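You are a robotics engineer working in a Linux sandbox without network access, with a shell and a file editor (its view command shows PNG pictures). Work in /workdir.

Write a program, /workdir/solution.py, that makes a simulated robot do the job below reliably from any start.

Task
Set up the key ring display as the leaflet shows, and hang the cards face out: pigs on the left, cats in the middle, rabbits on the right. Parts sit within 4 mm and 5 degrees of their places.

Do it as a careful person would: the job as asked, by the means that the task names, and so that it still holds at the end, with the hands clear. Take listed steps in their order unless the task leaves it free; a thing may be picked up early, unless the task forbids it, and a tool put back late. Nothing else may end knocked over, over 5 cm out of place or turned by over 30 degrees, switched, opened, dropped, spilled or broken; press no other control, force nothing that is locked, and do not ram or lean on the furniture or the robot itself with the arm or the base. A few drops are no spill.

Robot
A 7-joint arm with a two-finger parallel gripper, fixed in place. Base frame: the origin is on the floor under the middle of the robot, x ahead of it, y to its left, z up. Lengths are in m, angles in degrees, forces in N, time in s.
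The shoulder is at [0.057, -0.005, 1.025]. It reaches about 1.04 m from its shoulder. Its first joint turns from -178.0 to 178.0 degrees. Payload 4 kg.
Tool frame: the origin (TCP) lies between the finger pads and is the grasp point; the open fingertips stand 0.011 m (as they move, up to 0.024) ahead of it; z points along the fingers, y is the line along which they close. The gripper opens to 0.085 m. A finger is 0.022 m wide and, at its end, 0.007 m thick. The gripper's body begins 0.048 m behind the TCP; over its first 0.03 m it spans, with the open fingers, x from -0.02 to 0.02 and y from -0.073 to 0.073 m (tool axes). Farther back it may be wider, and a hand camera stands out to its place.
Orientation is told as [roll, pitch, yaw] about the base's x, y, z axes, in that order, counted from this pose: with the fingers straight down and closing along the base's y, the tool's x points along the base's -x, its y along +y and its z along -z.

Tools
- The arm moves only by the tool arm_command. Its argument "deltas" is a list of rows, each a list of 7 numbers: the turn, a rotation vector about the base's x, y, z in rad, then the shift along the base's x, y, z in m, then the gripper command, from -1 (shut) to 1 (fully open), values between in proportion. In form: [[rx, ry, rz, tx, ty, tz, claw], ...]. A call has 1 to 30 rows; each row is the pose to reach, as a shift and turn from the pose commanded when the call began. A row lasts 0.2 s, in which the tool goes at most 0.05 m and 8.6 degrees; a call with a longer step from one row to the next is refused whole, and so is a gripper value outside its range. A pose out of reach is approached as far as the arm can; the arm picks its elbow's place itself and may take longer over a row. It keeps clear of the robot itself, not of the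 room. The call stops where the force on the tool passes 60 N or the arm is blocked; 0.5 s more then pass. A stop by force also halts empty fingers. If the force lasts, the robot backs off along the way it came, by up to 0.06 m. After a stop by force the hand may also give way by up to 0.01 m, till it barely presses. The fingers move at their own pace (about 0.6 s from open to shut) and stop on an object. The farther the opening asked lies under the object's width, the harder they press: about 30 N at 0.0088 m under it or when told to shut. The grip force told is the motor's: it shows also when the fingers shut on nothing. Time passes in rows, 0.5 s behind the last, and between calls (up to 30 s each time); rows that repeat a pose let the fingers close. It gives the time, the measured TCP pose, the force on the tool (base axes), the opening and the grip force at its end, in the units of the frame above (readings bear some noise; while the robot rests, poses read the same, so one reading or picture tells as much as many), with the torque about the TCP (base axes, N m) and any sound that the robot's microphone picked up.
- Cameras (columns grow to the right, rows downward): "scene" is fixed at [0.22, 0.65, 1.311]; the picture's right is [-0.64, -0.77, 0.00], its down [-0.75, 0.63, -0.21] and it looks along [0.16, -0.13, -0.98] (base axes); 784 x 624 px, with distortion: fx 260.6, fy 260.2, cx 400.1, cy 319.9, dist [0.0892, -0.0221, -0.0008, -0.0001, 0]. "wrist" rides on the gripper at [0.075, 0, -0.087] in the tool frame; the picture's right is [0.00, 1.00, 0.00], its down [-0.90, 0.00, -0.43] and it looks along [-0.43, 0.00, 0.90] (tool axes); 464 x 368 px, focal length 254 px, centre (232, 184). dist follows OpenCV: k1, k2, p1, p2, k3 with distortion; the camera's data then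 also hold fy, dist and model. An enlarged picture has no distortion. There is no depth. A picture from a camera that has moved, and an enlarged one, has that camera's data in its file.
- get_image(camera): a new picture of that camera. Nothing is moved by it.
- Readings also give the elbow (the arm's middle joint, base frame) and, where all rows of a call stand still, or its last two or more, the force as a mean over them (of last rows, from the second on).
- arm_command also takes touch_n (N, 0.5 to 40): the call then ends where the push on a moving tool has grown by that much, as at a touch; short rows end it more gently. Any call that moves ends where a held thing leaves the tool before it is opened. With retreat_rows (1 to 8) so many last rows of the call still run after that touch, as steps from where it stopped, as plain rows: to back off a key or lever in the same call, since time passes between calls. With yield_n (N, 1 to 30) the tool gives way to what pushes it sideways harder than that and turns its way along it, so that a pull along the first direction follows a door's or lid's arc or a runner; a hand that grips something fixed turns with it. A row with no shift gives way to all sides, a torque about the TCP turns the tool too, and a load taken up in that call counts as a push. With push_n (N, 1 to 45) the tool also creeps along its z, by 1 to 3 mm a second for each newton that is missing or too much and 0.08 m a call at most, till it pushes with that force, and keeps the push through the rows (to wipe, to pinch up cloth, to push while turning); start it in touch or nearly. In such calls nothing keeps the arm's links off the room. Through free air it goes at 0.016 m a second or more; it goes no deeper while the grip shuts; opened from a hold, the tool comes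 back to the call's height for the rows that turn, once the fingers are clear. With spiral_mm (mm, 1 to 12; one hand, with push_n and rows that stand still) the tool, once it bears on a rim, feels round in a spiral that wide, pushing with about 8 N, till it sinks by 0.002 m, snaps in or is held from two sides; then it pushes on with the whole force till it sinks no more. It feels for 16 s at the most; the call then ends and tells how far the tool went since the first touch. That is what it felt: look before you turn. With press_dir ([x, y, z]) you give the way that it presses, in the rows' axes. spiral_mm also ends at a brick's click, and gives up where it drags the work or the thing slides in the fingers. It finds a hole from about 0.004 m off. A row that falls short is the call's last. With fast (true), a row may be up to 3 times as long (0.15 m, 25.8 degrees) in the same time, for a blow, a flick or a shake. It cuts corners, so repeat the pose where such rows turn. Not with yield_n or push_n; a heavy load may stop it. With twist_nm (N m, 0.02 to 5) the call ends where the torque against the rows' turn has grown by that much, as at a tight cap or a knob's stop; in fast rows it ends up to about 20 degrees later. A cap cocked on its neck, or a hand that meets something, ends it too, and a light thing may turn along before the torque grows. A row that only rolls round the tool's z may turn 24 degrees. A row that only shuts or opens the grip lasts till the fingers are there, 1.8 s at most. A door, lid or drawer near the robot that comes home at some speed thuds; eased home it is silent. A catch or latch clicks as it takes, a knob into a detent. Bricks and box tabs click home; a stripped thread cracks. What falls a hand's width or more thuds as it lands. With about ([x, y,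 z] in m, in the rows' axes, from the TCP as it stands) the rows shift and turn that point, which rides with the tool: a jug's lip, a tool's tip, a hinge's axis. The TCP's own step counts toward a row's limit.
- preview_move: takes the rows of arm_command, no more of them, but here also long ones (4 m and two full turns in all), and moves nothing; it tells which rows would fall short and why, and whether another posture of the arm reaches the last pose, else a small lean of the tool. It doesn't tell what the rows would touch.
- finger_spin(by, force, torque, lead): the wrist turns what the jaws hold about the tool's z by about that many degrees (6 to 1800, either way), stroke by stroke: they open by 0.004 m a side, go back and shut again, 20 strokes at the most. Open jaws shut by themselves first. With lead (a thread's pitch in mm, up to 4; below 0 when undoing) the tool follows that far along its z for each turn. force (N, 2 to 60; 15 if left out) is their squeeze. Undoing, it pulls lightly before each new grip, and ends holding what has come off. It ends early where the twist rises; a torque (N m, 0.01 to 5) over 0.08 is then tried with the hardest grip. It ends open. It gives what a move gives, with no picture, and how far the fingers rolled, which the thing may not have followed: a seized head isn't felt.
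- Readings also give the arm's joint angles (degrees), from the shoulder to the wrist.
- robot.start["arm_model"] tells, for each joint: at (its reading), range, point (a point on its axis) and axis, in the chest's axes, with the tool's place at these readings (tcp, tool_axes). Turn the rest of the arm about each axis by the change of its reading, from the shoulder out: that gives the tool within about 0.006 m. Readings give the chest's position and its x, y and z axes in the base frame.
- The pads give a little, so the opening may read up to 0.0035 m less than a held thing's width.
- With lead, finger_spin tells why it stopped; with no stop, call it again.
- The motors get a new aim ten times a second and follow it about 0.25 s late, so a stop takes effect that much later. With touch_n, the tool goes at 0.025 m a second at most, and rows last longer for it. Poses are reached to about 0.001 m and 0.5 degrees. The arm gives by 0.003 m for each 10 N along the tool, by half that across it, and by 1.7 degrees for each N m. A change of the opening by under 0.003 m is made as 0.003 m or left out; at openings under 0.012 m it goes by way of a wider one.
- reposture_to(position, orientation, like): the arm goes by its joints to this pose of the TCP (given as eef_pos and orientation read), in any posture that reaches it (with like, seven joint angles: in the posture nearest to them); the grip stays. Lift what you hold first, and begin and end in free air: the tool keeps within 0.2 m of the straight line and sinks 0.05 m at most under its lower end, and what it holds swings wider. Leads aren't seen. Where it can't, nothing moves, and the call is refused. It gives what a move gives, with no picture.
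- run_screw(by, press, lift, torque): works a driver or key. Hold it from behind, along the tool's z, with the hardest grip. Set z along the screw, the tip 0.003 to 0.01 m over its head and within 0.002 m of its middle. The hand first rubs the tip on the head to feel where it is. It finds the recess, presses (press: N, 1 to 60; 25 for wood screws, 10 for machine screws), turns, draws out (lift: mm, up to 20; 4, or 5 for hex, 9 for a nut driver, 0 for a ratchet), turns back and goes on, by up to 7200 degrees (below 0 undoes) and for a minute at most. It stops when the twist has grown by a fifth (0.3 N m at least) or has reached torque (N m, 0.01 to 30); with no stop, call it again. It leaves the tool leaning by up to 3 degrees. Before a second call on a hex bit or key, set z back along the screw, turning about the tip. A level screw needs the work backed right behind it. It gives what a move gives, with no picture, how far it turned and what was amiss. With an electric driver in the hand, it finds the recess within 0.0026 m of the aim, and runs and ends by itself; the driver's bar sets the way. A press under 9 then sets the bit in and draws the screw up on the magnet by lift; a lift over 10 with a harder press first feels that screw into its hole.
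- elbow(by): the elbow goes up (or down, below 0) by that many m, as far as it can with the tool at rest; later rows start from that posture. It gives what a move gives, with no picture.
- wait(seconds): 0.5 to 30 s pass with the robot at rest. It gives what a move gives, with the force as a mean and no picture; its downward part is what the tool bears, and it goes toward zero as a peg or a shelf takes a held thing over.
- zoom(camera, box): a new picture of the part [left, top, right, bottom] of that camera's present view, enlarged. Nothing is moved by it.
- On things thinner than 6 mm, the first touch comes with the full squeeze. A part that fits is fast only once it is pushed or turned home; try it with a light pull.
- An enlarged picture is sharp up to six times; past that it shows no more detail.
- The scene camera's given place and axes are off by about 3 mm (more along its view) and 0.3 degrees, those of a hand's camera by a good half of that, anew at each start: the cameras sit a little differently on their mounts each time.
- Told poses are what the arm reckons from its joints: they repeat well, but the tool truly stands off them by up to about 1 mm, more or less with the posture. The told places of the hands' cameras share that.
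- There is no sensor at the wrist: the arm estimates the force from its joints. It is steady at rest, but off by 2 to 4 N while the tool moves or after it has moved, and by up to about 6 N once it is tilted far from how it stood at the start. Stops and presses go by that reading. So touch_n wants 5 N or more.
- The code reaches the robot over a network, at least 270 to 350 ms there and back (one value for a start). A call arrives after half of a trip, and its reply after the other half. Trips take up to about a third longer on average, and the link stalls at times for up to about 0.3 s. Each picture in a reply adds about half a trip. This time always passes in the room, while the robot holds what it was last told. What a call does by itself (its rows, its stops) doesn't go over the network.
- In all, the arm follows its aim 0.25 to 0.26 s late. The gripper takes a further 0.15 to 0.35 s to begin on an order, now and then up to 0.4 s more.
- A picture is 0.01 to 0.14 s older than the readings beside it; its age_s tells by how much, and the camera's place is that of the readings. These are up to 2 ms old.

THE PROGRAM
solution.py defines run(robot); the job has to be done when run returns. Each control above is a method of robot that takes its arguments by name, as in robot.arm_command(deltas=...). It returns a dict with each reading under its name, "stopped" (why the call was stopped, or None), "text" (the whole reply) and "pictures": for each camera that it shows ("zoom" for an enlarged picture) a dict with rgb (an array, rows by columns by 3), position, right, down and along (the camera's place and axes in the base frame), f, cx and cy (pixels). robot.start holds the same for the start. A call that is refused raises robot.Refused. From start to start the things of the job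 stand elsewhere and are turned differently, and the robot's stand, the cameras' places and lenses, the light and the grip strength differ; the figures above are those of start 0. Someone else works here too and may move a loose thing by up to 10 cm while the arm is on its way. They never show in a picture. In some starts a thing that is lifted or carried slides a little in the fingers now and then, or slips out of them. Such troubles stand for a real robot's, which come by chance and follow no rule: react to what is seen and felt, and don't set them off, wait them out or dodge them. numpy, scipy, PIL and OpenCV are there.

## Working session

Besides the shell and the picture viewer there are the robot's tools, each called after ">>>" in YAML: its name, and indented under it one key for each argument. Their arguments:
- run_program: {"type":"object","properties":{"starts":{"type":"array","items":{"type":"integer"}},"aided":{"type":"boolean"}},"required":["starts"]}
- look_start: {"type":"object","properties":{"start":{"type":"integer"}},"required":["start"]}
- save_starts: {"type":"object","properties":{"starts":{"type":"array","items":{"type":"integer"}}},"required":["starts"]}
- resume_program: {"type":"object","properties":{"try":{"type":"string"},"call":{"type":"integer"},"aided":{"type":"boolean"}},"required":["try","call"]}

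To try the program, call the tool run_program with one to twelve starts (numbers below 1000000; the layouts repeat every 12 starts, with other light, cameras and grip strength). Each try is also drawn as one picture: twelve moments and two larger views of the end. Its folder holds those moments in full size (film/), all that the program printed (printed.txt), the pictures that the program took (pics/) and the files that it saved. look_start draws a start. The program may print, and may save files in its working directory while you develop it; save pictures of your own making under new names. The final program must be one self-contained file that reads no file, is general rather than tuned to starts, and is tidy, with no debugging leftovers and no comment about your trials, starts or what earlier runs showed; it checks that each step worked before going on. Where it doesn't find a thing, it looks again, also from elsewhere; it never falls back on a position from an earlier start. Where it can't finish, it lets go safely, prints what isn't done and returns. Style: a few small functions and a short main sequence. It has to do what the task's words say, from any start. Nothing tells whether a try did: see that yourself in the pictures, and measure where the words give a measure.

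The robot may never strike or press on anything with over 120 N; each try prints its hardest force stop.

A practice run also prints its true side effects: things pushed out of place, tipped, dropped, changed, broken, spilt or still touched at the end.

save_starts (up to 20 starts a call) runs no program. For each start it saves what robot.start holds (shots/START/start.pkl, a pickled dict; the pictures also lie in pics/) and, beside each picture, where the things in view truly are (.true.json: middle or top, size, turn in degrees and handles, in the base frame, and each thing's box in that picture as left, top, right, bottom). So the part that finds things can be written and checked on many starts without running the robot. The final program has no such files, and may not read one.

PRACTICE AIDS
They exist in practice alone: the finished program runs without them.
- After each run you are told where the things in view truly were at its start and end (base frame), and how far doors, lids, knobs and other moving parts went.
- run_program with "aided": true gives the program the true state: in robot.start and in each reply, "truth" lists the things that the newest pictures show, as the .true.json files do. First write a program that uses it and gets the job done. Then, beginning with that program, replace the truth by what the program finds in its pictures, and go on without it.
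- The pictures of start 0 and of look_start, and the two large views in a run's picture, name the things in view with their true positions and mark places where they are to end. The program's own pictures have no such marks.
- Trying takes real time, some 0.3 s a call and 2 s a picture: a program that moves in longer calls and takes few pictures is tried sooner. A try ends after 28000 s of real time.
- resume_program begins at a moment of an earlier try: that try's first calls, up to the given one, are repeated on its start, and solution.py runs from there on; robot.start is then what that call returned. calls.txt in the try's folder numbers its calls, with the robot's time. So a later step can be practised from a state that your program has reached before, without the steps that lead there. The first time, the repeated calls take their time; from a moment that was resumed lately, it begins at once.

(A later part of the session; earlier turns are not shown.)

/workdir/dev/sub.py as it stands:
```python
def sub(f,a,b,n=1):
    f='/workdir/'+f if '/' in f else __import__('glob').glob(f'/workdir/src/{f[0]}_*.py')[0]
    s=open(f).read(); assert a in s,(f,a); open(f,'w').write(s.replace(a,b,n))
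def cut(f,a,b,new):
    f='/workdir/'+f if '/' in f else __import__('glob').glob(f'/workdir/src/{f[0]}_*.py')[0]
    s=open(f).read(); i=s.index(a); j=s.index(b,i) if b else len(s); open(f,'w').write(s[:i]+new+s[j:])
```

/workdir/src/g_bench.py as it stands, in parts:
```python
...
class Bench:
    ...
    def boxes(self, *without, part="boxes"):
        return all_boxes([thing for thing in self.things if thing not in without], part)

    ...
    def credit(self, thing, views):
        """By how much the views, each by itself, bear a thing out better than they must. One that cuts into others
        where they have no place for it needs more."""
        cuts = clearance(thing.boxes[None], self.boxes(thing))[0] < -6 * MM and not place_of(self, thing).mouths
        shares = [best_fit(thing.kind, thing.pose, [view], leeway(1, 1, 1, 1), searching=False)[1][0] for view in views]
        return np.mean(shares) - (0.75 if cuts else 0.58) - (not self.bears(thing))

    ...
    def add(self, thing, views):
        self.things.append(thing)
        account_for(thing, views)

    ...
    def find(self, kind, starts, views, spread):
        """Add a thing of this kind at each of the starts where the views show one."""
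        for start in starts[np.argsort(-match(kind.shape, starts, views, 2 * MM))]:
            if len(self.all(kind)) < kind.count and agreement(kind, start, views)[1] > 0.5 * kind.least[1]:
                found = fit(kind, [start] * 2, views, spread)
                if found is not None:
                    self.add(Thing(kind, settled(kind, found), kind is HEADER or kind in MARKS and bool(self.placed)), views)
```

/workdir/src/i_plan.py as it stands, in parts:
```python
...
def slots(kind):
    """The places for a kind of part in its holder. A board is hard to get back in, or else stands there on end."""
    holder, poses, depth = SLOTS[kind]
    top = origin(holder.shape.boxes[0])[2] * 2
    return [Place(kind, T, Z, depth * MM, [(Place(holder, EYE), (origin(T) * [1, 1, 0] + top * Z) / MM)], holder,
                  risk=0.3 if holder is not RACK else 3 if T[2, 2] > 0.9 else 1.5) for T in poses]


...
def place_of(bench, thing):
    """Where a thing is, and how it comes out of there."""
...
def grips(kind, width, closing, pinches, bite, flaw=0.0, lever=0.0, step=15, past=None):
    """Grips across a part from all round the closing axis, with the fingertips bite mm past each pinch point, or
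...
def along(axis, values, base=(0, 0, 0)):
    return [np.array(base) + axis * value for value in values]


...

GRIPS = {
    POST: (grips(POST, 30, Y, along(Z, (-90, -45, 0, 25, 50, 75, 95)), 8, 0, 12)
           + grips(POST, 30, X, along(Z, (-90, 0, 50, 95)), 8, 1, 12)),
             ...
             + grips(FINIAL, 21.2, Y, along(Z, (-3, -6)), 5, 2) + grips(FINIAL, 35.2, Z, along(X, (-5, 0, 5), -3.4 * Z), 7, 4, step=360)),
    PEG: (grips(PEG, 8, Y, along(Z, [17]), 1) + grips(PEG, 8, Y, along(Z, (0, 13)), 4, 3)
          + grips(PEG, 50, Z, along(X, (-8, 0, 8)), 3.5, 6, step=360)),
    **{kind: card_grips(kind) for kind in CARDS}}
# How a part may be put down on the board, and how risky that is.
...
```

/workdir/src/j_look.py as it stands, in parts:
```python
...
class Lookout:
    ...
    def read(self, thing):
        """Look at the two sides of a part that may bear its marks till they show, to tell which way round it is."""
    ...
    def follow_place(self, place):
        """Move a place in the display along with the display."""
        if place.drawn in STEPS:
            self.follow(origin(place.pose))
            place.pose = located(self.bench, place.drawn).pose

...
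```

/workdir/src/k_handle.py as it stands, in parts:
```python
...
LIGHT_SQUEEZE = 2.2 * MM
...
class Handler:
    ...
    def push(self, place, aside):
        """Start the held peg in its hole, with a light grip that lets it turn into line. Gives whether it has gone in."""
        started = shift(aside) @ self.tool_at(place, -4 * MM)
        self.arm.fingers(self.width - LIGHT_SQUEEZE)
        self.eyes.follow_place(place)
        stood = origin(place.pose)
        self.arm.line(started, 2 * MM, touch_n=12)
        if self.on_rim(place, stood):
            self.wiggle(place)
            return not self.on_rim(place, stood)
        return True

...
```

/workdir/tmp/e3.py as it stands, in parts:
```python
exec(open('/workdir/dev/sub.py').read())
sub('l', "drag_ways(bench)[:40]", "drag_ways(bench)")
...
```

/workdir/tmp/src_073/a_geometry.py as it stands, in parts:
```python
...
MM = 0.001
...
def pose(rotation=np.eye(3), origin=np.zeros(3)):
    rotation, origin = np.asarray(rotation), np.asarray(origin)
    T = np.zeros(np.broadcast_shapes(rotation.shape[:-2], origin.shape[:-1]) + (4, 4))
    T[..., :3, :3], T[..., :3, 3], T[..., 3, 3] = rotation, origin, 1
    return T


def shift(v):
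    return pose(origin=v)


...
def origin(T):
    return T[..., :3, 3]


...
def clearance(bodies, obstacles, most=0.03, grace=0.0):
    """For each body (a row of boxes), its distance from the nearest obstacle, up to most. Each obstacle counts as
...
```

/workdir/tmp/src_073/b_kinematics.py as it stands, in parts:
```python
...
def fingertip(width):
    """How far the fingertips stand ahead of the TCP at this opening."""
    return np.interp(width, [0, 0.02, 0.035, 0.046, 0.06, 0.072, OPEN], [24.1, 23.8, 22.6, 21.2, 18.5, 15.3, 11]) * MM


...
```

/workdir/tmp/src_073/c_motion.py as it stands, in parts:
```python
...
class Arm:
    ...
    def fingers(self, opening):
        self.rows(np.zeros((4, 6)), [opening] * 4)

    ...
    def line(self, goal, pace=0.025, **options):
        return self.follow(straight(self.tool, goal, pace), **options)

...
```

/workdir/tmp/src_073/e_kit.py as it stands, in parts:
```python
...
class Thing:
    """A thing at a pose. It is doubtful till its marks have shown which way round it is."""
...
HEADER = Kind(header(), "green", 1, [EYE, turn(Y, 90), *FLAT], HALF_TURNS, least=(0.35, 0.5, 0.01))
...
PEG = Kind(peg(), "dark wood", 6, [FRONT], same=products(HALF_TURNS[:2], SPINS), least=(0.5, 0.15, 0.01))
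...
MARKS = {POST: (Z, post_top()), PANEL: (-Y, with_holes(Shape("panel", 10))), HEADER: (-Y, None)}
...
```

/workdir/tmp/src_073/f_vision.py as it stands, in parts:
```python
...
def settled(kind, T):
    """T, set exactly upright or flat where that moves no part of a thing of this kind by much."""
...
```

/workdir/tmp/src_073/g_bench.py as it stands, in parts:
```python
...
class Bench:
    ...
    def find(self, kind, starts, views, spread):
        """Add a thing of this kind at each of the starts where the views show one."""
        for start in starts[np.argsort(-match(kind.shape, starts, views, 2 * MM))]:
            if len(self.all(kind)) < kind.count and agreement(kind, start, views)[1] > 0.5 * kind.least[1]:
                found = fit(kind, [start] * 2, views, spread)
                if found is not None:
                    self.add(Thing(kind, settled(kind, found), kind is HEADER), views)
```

```bash
cd /workdir && export OMP_NUM_THREADS=1 OPENBLAS_NUM_THREADS=1 && cp tmp/src_073/g_bench.py src/g_bench.py && cat > tmp/e.py <<'E'
exec(open('/workdir/dev/sub.py').read())
sub('g','self.add(Thing(kind, settled(kind, found), kind is HEADER), views)','self.add(Thing(kind, settled(kind, found), kind is HEADER or kind in MARKS and bool(self.placed)), views)')
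sub('g','''        """By how much the views, each by itself, bear a thing out better than they must. One that cuts into others
        needs more."""
        cuts = clearance(thing.boxes[None], self.boxes(thing))[0] < -6 * MM
''','''        """By how much the views, each by itself, bear a thing out better than they must. One that cuts into others
        where they have no place for it needs more."""
        cuts = clearance(thing.boxes[None], self.boxes(thing))[0] < -6 * MM and not place_of(self, thing).mouths
''')
E
python tmp/e.py
cat src/b_kinematics.py; grep -v "fit#" runs/073_start52/log.txt | awk '$1>=600 && $1<=700 || $1>=1040' | cut -c1-175
```

```text
# ---------------------------------------------------------------- the arm's shape

SHOULDER = np.array([0.06, 0.0, 1.025])
UPPER_ARM, FOREARM, HAND = 0.4208, 0.3143, 0.3095
JOINT_LIMITS = np.array([172, 122, 100, 142, 170, 114, 168.0])
SWIVELS = np.arange(-75.0, 76, 15)
OPEN = 0.085
NO_BOXES = np.zeros((0, 4, 4))
STAND = np.array([box((-160, 130), (-100, 210), (600, 750)), box((10, 110), 100, (750, 1000)),
                  box((-100, -25), (135, 205), (750, 1500)), at(-30, 200, 1520) @ turn(Z, 45) @ box(100, 230, 90)])


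def fingertip(width):
    """How far the fingertips stand ahead of the TCP at this opening."""
    return np.interp(width, [0, 0.02, 0.035, 0.046, 0.06, 0.072, OPEN], [24.1, 23.8, 22.6, 21.2, 18.5, 15.3, 11]) * MM


@lru_cache
def hand_boxes(width):
    """The two pads, the backs of the fingers, then the rest of the hand up to the wrist, in the tool frame."""
    w, tip = width / 2 / MM, fingertip(width) / MM
    return np.array([box(22, (s * w, s * (w + 7.5)), (tip - 38, tip)) for s in (-1, 1)]
                    + [box(14, (s * w, s * (w + 13.5)), (tip - 38, tip - 7)) for s in (-1, 1)]
                    + [box(28, 2 * w + 34, (tip - 46, tip - 38)), box(39, 2 * w + 70, (tip - 60, tip - 45)),
                       box(39, 124 + 0.6 * w, (-100, tip - 60)), box(76, 84, (-200, -100)),
                       box((-53, -30), 30, (-122, -84)), box((40, 97), 28, (-125, -83)),
                       box((33, 79), 92, (-170, -134)), box(88, 88, (-355, -200))])


@lru_cache
def hand_screens(width):
    """The parts of the hand that hide things from its camera."""
    w, tip = width / 2 / MM, fingertip(width) / MM
    knuckles = [box(39, (s * (0.8 * w + 2), s * (w + 35)), (-60, tip - 38)) for s in (-1, 1)]
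    return np.concatenate([hand_boxes(width)[:4], knuckles, [box(39, 124, (-100, -53))]])


def links(joints):
    """Poses of the upper arm, the forearm and the tool for joint angles."""
    q = np.moveaxis(np.asarray(joints, float), -1, 0)
    upper = shift(SHOULDER) @ turn(Z, q[0]) @ turn(Y, q[1]) @ at(y=-11.8)
    fore = upper @ shift(Z * UPPER_ARM) @ turn(Z, -q[2]) @ turn(Y, q[3]) @ at(y=12.8)
    tool = fore @ shift(Z * FOREARM) @ turn(Z, -q[4]) @ turn(Y, q[5]) @ turn(Z, 180 - q[6]) @ shift(Z * HAND)
    return upper, fore, tool


def arm_boxes(joints):
    upper, fore, _ = links(joints)
    return np.stack([upper @ box(90, 110, (100, 460)), fore @ box(84, 96, (-40, 340))], -3)


def postures(tools):
    """For each tool pose: joint angles for several places of the elbow, and how strained each is (inf: no reach)."""
    to_wrist = (origin(tools) - HAND * tools[:, :3, 2] - SHOULDER)[:, None]
    far = norm(to_wrist, axis=-1, keepdims=True)
    line = to_wrist / far
    foot = (UPPER_ARM ** 2 - FOREARM ** 2 + far ** 2) / (2 * far)
    up, swivel = unit(Z - line * line[..., 2:]), np.radians(SWIVELS)[:, None]
    radius = np.sqrt(np.maximum(UPPER_ARM ** 2 - foot ** 2, 0))
    elbow = unit(foot * line + radius * (np.cos(swivel) * up + np.sin(swivel) * np.cross(line, up)))
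    side = np.where((elbow[..., :2] * line[..., :2]).sum(-1) < 0, -1, 1)
    q1, q2 = heading(elbow * side[..., None]), side * np.degrees(np.arccos(elbow[..., 2]))
    upper = (turn(Z, q1) @ turn(Y, q2))[..., :3, :3]
    fore = (unit(to_wrist - UPPER_ARM * elbow)[..., None, :] @ upper)[..., 0, :]
    q3, q4 = -heading(fore), np.degrees(np.arccos(np.clip(fore[..., 2], -1, 1)))
    wrist = np.swapaxes(upper @ (turn(Z, -q3) @ turn(Y, q4))[..., :3, :3], -1, -2) @ tools[:, None, :3, :3]
    q5, q6 = -heading(wrist[..., 2]), np.degrees(np.arccos(np.clip(wrist[..., 2, 2], -1, 1)))
    q = np.stack([q1, q2, q3, q4, q5, q6, heading(wrist[..., 2, :])], -1)
    q = (np.concatenate([q, q * [1, 1, 1, 1, 1, -1, 1] + [0, 0, 0, 0, 180, 0, 180]], 1) + 180) % 360 - 180
    spare = JOINT_LIMITS - np.abs(q)
    strain = np.abs(q) @ [0, 0, 0.006, 0, 0.003, 0, 0.001] + 0.04 * np.maximum(15 - spare, 0).sum(-1)
    strain += np.maximum(far[..., 0] - 0.70, 0) / 0.02 + 0.02 * np.maximum(25 - np.hypot(q[..., 1], q[..., 5]), 0)
    return q, np.where((spare > 0).all(-1) & (far[..., 0] < 0.731), strain, np.inf)


def efforts(ways, obstacles=NO_BOXES):
    """For ways made of tool poses: the postures at their starts, and the cost of going the way from each."""
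    joints, strain = postures(ways.reshape(-1, 4, 4))
    joints, strain = joints.reshape(*ways.shape[:2], -1, 7), strain.reshape(*ways.shape[:2], -1)
    jumps = np.abs(np.diff(joints, axis=1)).max((1, 3), initial=0)
    cost = strain.max(1) + 0.02 * np.maximum(jumps - 45, 0)
    bodies = arm_boxes(np.swapaxes(joints, 1, 2)[np.isfinite(cost)]).reshape(-1, 2 * ways.shape[1], 4, 4)
    room = clearance(bodies, np.concatenate([obstacles, STAND]), 0.02)
    cost[np.isfinite(cost)] += np.where(room < 0.01, np.inf, 50 * (0.02 - room))
    return joints[:, 0], cost


def swing(joints, others):
    """How wide the hand swings between postures: widest where the wrist flips over."""
    return np.abs(joints - others) @ [0, 0, 0.003, 0, 0.004, 0.01, 0.001]


def reaching(tool, joints):
    """The joint angles near the given ones that reach this pose exactly."""
    for _ in range(3):
        tools = links(joints + np.eye(8, 7, -1))[2]
        slopes = step_between(tools[0], tools[1:]).T
        joints = joints + np.linalg.lstsq(slopes, step_between(tools[0], tool), rcond=0.01)[0]
    return joints


605 1060s grasp -> True w45.9 g13
607 1066s put rest blue card[-350 -104 36] x[0 -1 0] z[0.3 0 1] 
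615 1102s arm_command 4 F [3.7 2.3 5.2] w45.9 
615 1102s release left 2.2
616 1104s insert 0.0 -> True 
616 1104s inspect blue card[-324 -104 0] x[0 -1 0] z[1 0 0] 
620 1111s free step13 blue card[60 39 75] x[1 0 0] z[0 -0.1 1]
620 1113s shove blue card[242 132 18] x[1 0.2 -0.1] z[0.2 -0.9 0.3]
626 1126s arm_command 19 F [2 2.5 2.3] w0.0 STOP in row 19: the force on the tool cha 
627 1129s arm_command 5 F [2 2.1 2.5] w0.0 STOP in row 4: the force on the tool chan 
635 1143s examine blue card[210 135 18] x[1 0.2 -0.1] z[0.2 -0.9 0.3] -> blue card[242 130 20] x[1 0.2 -0.1] z[0.2 -0.9 0.4] ERR [0.4 -1.9 1.1]
635 1144s free step13 blue card[60 39 75] x[1 0 0] z[0 -0.1 1]
635 1145s shove blue card[242 130 20] x[1 0.2 -0.1] z[0.2 -0.9 0.4]
639 1154s arm_command 19 F [-1.8 -0.3 7.4] w0.0 
648 1176s examine blue card[226 139 20] x[1 0.2 -0.1] z[0.2 -0.9 0.4] -> blue card[237 136 18] x[1 0.2 -0.1] z[0.2 -0.9 0.3] ERR [0.6 -0.3 -0.2]
648 1177s free step13 blue card[60 39 75] x[1 0 0] z[0 -0.1 1]
648 1179s shove blue card[237 136 18] x[1 0.2 -0.1] z[0.2 -0.9 0.3]
651 1189s arm_command 19 F [1.6 0.5 1.9] w0.0 STOP in row 19: the force on the tool cha 
652 1191s arm_command 5 F [2.4 1.5 1.9] w0.0 STOP in row 4: the force on the tool chan 
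659 1218s examine blue card[141 144 18] x[1 0.2 -0.1] z[0.2 -0.9 0.3] -> GONE ERR [-93.6 8.5 -0.2]
659 1218s TROUBLE Trouble('the blue card has gone astray') ['carry_out', 'lay_out_cards', 'fetch', 'free', 'shove']
660 1221s PEGS [-7.4 87] 81 [-7 87] 81 [-6.7 86] 83
660 1221s look_over
1055 1856s push left 7.5 yield 0.0
1055 1856s release left 7.5
1056 1861s insert 0.0 -> True 
1067 1878s PEGS [-8.9 85] 86 [-7.8 86] 85 [-8.1 86] 85 [-7.4 170] 83 [-7.8 170] 83
1067 1878s carry_out step16 peg
1067 1878s pick peg[221 -99 25] x[-0.2 1 0] z[1 0.2 0] grip8@[-1 0 17] z[-1 0 -0.3] x[-0.3 0 1] 
1076 1891s grasp -> True w7.8 g28
1078 1894s put step16 peg[61 41 186] x[1 0 0] z[0 -1 0.2] 
1090 1913s arm_command 4 F [2.5 0.7 0.9] w5.9 THUD
1093 1916s push left 8.8 yield -0.4
1093 1916s release left 8.8
1094 1917s insert 0.0 -> True 
1096 1919s TROUBLE Trouble('a peg is not in its hole') ['carry_out', 'fetch', 'bring', 'put', 'check_seat', 'gauge']
1098 1921s PEGS [-9.5 85] 86 [-8.5 86] 85 [-8.1 86] 85 [-7.4 170] 83 [-7.8 170] 83
1098 1921s look_over
1152 1990s recall 
1152 1996s inspect peg[61 42 185] x[1 0 0] z[0 -1 0.1] 
1154 2000s missing [] undone [16, 17, 18, 19]
1161 2007s PEGS [-9.5 85] 86 [-8.5 86] 85 [-8.1 86] 85 [-7.4 170] 83 [-7.8 170] 83
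1161 2007s carry_out step16 peg
1161 2007s free step16 peg[60 41 188] x[1 0 0] z[0 -1 0.2]
1161 2007s shove peg[49 48 184] x[0 -1 0.1] z[-1 0 0]
1161 2007s TROUBLE Trouble("the peg can't be reached") ['carry_out', 'fetch', 'free']
1162 2009s PEGS [-9.5 85] 86 [-8.5 86] 85 [-8.1 86] 85 [-7.4 170] 83 [-7.8 170] 83
1162 2009s look_over
1221 2079s recall 
1221 2084s inspect yellow card[-30 -104 2] x[0 -1 0] z[1 0 0] 
1225 2096s inspect peg[49 48 184] x[0 -1 0.1] z[-1 0 0] 
1238 2115s examine peg[38 21 183] x[0 -1 0] z[-1 0 -0.1] -> GONE ERR [39.5 -21.6 -3.1]
1245 2129s examine peg[31 13 31] x[-0.7 0.8 0] z[0.8 0.7 0] -> peg[31 12 35] x[-0.6 0.8 0] z[0.8 0.6 0] ERR [1.5 -1.1 0.7]
1245 2129s missing [] undone [16, 17, 18, 19]
1251 2136s PEGS [-9.5 85] 86 [-8.5 86] 85 [-8.1 86] 85 [-7.4 170] 83 [-7.8 170] 83
1251 2136s carry_out step16 peg
1251 2136s free step16 peg[61 42 188] x[1 0 0] z[0 -1 0.2]
1251 2136s shove peg[31 12 35] x[-0.6 0.8 0] z[0.8 0.6 0]
1256 2149s arm_command 19 F [1.8 0.7 2.6] w0.0 STOP in row 19: the force on the tool cha 
1257 2152s arm_command 3 F [0.8 2 2.3] w0.0 STOP in row 3: the force on the tool chan 
1264 2166s examine peg[23 -14 35] x[-0.6 0.8 0] z[0.8 0.6 0] -> peg[34 8 35] x[0.5 -0.9 0] z[-0.9 -0.5 0] ERR [0.1 -0.8 -0.1]
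1264 2166s free step16 peg[61 42 188] x[1 0 0] z[0 -1 0.2]
1264 2167s shove peg[34 8 35] x[0.5 -0.9 0] z[-0.9 -0.5 0]
1268 2176s arm_command 19 F [-0.3 1.3 1.8] w0.0 STOP in row 19: the force on the tool cha 
1269 2178s arm_command 3 F [-0.1 1 2.9] w0.0 STOP in row 3: the force on the tool chan 
1275 2189s examine peg[25 -9 35] x[0.5 -0.9 0] z[-0.9 -0.5 0] -> GONE ERR [-7.8 -17.1 -0.1]
1275 2189s TROUBLE Trouble('the peg has gone astray') ['carry_out', 'fetch', 'free', 'shove']
1276 2191s PEGS [-9.5 85] 86 [-8.5 85] 85 [-8.1 86] 85 [-7.4 170] 83 [-7.8 170] 83
1276 2191s look_over
1341 2308s recall 
1341 2313s inspect yellow card[-30 -104 2] x[0 -1 0] z[1 0 0] 
1353 2345s examine peg[34 9 31] x[0.5 -0.9 0] z[-0.9 -0.5 0] -> peg[33 8 34] x[-0.5 0.9 0] z[0.9 0.5 0] ERR [0.7 -0.1 -0.3]
1353 2345s missing [] undone [16, 17, 18, 19]
1359 2353s PEGS [-9.5 85] 86 [-8.5 85] 85 [-8.1 86] 85 [-7.4 170] 83 [-7.8 170] 83
1359 2353s carry_out step16 peg
1359 2353s free step16 peg[61 42 188] x[1 0 0] z[0 -1 0.2]
1359 2353s shove peg[33 8 34] x[-0.5 0.9 0] z[0.9 0.5 0]
1362 2364s arm_command 19 F [2.6 -0.9 2.7] w0.0 STOP in row 19: the force on the tool cha 
1363 2367s arm_command 4 F [2.3 -0.2 3.1] w0.0 STOP in row 3: the force on the tool chan 
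1370 2379s examine peg[36 6 34] x[-0.5 0.9 0] z[0.9 0.5 0] -> peg[34 11 33] x[-0.5 0.8 0.3] z[0.9 0.5 0] ERR [0 0.6 -1.6]
1370 2379s free step16 peg[61 42 188] x[1 0 0] z[0 -1 0.2]
1370 2379s shove peg[34 11 33] x[-0.5 0.8 0.3] z[0.9 0.5 0]
1370 2379s TROUBLE Trouble("the peg can't be reached") ['carry_out', 'fetch', 'free']
1370 2379s END t 2998.5
```

```bash
cd /workdir && export OMP_NUM_THREADS=1 OPENBLAS_NUM_THREADS=1 && cat > tmp/e.py <<'E'
exec(open('/workdir/dev/sub.py').read())
sub('i','''GRIPS = {
''','''def peg_grips():
    """From its end; or from its side, with the fingertips or just a corner of each, or else lengthwise."""
    return ([grip for grip in grips(PEG, 8, Y, along(Z, [17]), 1) if abs(grip.pose[2, 2]) > 0.4]
            + [replace(grip, flaw=1 + 4 * abs(grip.pose[2, 2])) for grip in grips(PEG, 8, X, along(Z, (0, 14)), 0, past=3.3)]
            + grips(PEG, 50, Z, along(X, (-8, 0, 8)), 3.5, 6, step=360))


GRIPS = {
''')
cut('i','    PEG: (grips(PEG, 8, Y, along(Z, [17]), 1) +','    **{kind: card_grips','    PEG: peg_grips(),\n')
sub('k','''        """Start the held peg in its hole, with a light grip that lets it turn into line. Gives whether it has gone in."""''',
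'''        """Start the held peg in its hole; one that is held by its end, with a light grip that lets it turn into line.
        Gives whether it has gone in."""''')
sub('k','''        self.arm.fingers(self.width - LIGHT_SQUEEZE)
        self.eyes.follow_place(place)''','''        if abs(origin(inv(self.arm.hold) @ shift(Z * fingertip(self.width)))[2]) > 15 * MM:
            self.arm.fingers(self.width - LIGHT_SQUEEZE)
        self.eyes.follow_place(place)''')
E
python tmp/e.py; grep -h "pick peg" runs/073_start*/log.txt runs/068_start*/log.txt | sed 's/.*grip/grip/' | sort | uniq -c | sort -rn; cat tmp/pc.py | head -30
```

```text
     87 grip8@[1 0 16] z[0.7 0 -0.7] x[-0.7 0 -0.7] 
      7 grip8@[1 0 16] z[0.5 0 -0.9] x[-0.9 0 -0.5] 
      6 grip8@[1 0 16] z[0.9 0 -0.5] x[-0.5 0 -0.9] 
      1 grip8@[-1 0 17] z[-1 0 -0.3] x[-0.3 0 1] 
exec(open('/workdir/dev/lib.py').read())
def show(B,plan):
    if not plan: return print('   none')
    t,g,tool,q,direct=plan; print('  ',bf(B,t.pose),g.width,(origin(g.pose@shift(Z*fingertip(g.width)))/MM).round(),g.pose[:3,2],'direct',direct)
h=state('068_start40',1150); B=h.bench; t0=time.time(); show(B,h.plan_pick(B.loose([FINIAL]),[located(B,STEPS[6])])); print(time.time()-t0)
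for run,call,step in (('068_start44',463,11),('068_start42',890,18),('068_start37',911,17)):
    h=state(run,call); B=h.bench; t0=time.time()
    for ro in (False,True):
        try: p,tool=h.plan_put([located(B,STEPS[step])],ro); print(run,ro,bf(B,p.pose),p.drawn in STEPS,time.time()-t0)
        except Trouble as e: print(run,e)
import os
for s in (35,36,37,38,39,40,41,42,43,44):
    run=f'068_start{s}'; cs=sorted(int(f[:-4]) for f in os.listdir(f'/workdir/runs/{run}/state'))
    for c in cs:
        st=pickle.load(open(f'/workdir/runs/{run}/state/{c}.pkl','rb'))
        if len(st['placed'])>=11 and st['held'] is None: break
    h=state(run,c); B=h.bench; print(run,c,len(B.placed))
    for step in FIRST_CARDS:
        for card in B.loose([step.kind]):
            if not place_of(B,card).mouths:
                t0=time.time(); show(B,h.plan_pick([card],[located(B,step)]))
```

```bash
cd /workdir; wc -l src/*
```

```text
   184 src/a_geometry.py
   101 src/b_kinematics.py
   208 src/c_motion.py
   107 src/d_shapes.py
   143 src/e_kit.py
   306 src/f_vision.py
   211 src/g_bench.py
   114 src/h_camera.py
   330 src/i_plan.py
   394 src/j_look.py
   360 src/k_handle.py
   110 src/l_job.py
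  2568 total
06:35 run 068 = normal aided 35..44
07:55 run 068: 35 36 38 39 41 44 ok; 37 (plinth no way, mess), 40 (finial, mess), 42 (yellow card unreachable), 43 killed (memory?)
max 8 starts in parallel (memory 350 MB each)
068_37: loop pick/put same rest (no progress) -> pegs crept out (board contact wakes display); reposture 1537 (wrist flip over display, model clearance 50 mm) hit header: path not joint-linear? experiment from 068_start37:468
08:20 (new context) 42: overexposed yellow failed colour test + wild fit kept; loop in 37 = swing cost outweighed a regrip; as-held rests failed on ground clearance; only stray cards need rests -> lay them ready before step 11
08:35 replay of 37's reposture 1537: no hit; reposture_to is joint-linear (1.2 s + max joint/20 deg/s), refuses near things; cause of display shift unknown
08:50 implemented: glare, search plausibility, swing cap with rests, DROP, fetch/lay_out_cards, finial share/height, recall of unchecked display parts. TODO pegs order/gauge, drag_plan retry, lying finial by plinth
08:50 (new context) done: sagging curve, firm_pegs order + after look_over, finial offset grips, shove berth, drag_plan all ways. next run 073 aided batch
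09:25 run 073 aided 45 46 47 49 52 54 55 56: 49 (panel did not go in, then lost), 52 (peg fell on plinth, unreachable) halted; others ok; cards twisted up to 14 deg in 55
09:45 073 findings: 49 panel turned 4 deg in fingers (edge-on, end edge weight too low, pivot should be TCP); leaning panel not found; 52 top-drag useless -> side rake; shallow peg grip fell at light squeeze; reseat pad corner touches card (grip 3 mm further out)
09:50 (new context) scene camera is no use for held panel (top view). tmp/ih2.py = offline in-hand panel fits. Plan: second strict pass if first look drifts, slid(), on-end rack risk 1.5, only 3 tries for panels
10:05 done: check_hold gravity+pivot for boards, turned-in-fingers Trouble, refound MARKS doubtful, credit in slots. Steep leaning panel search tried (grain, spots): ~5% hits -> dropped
```

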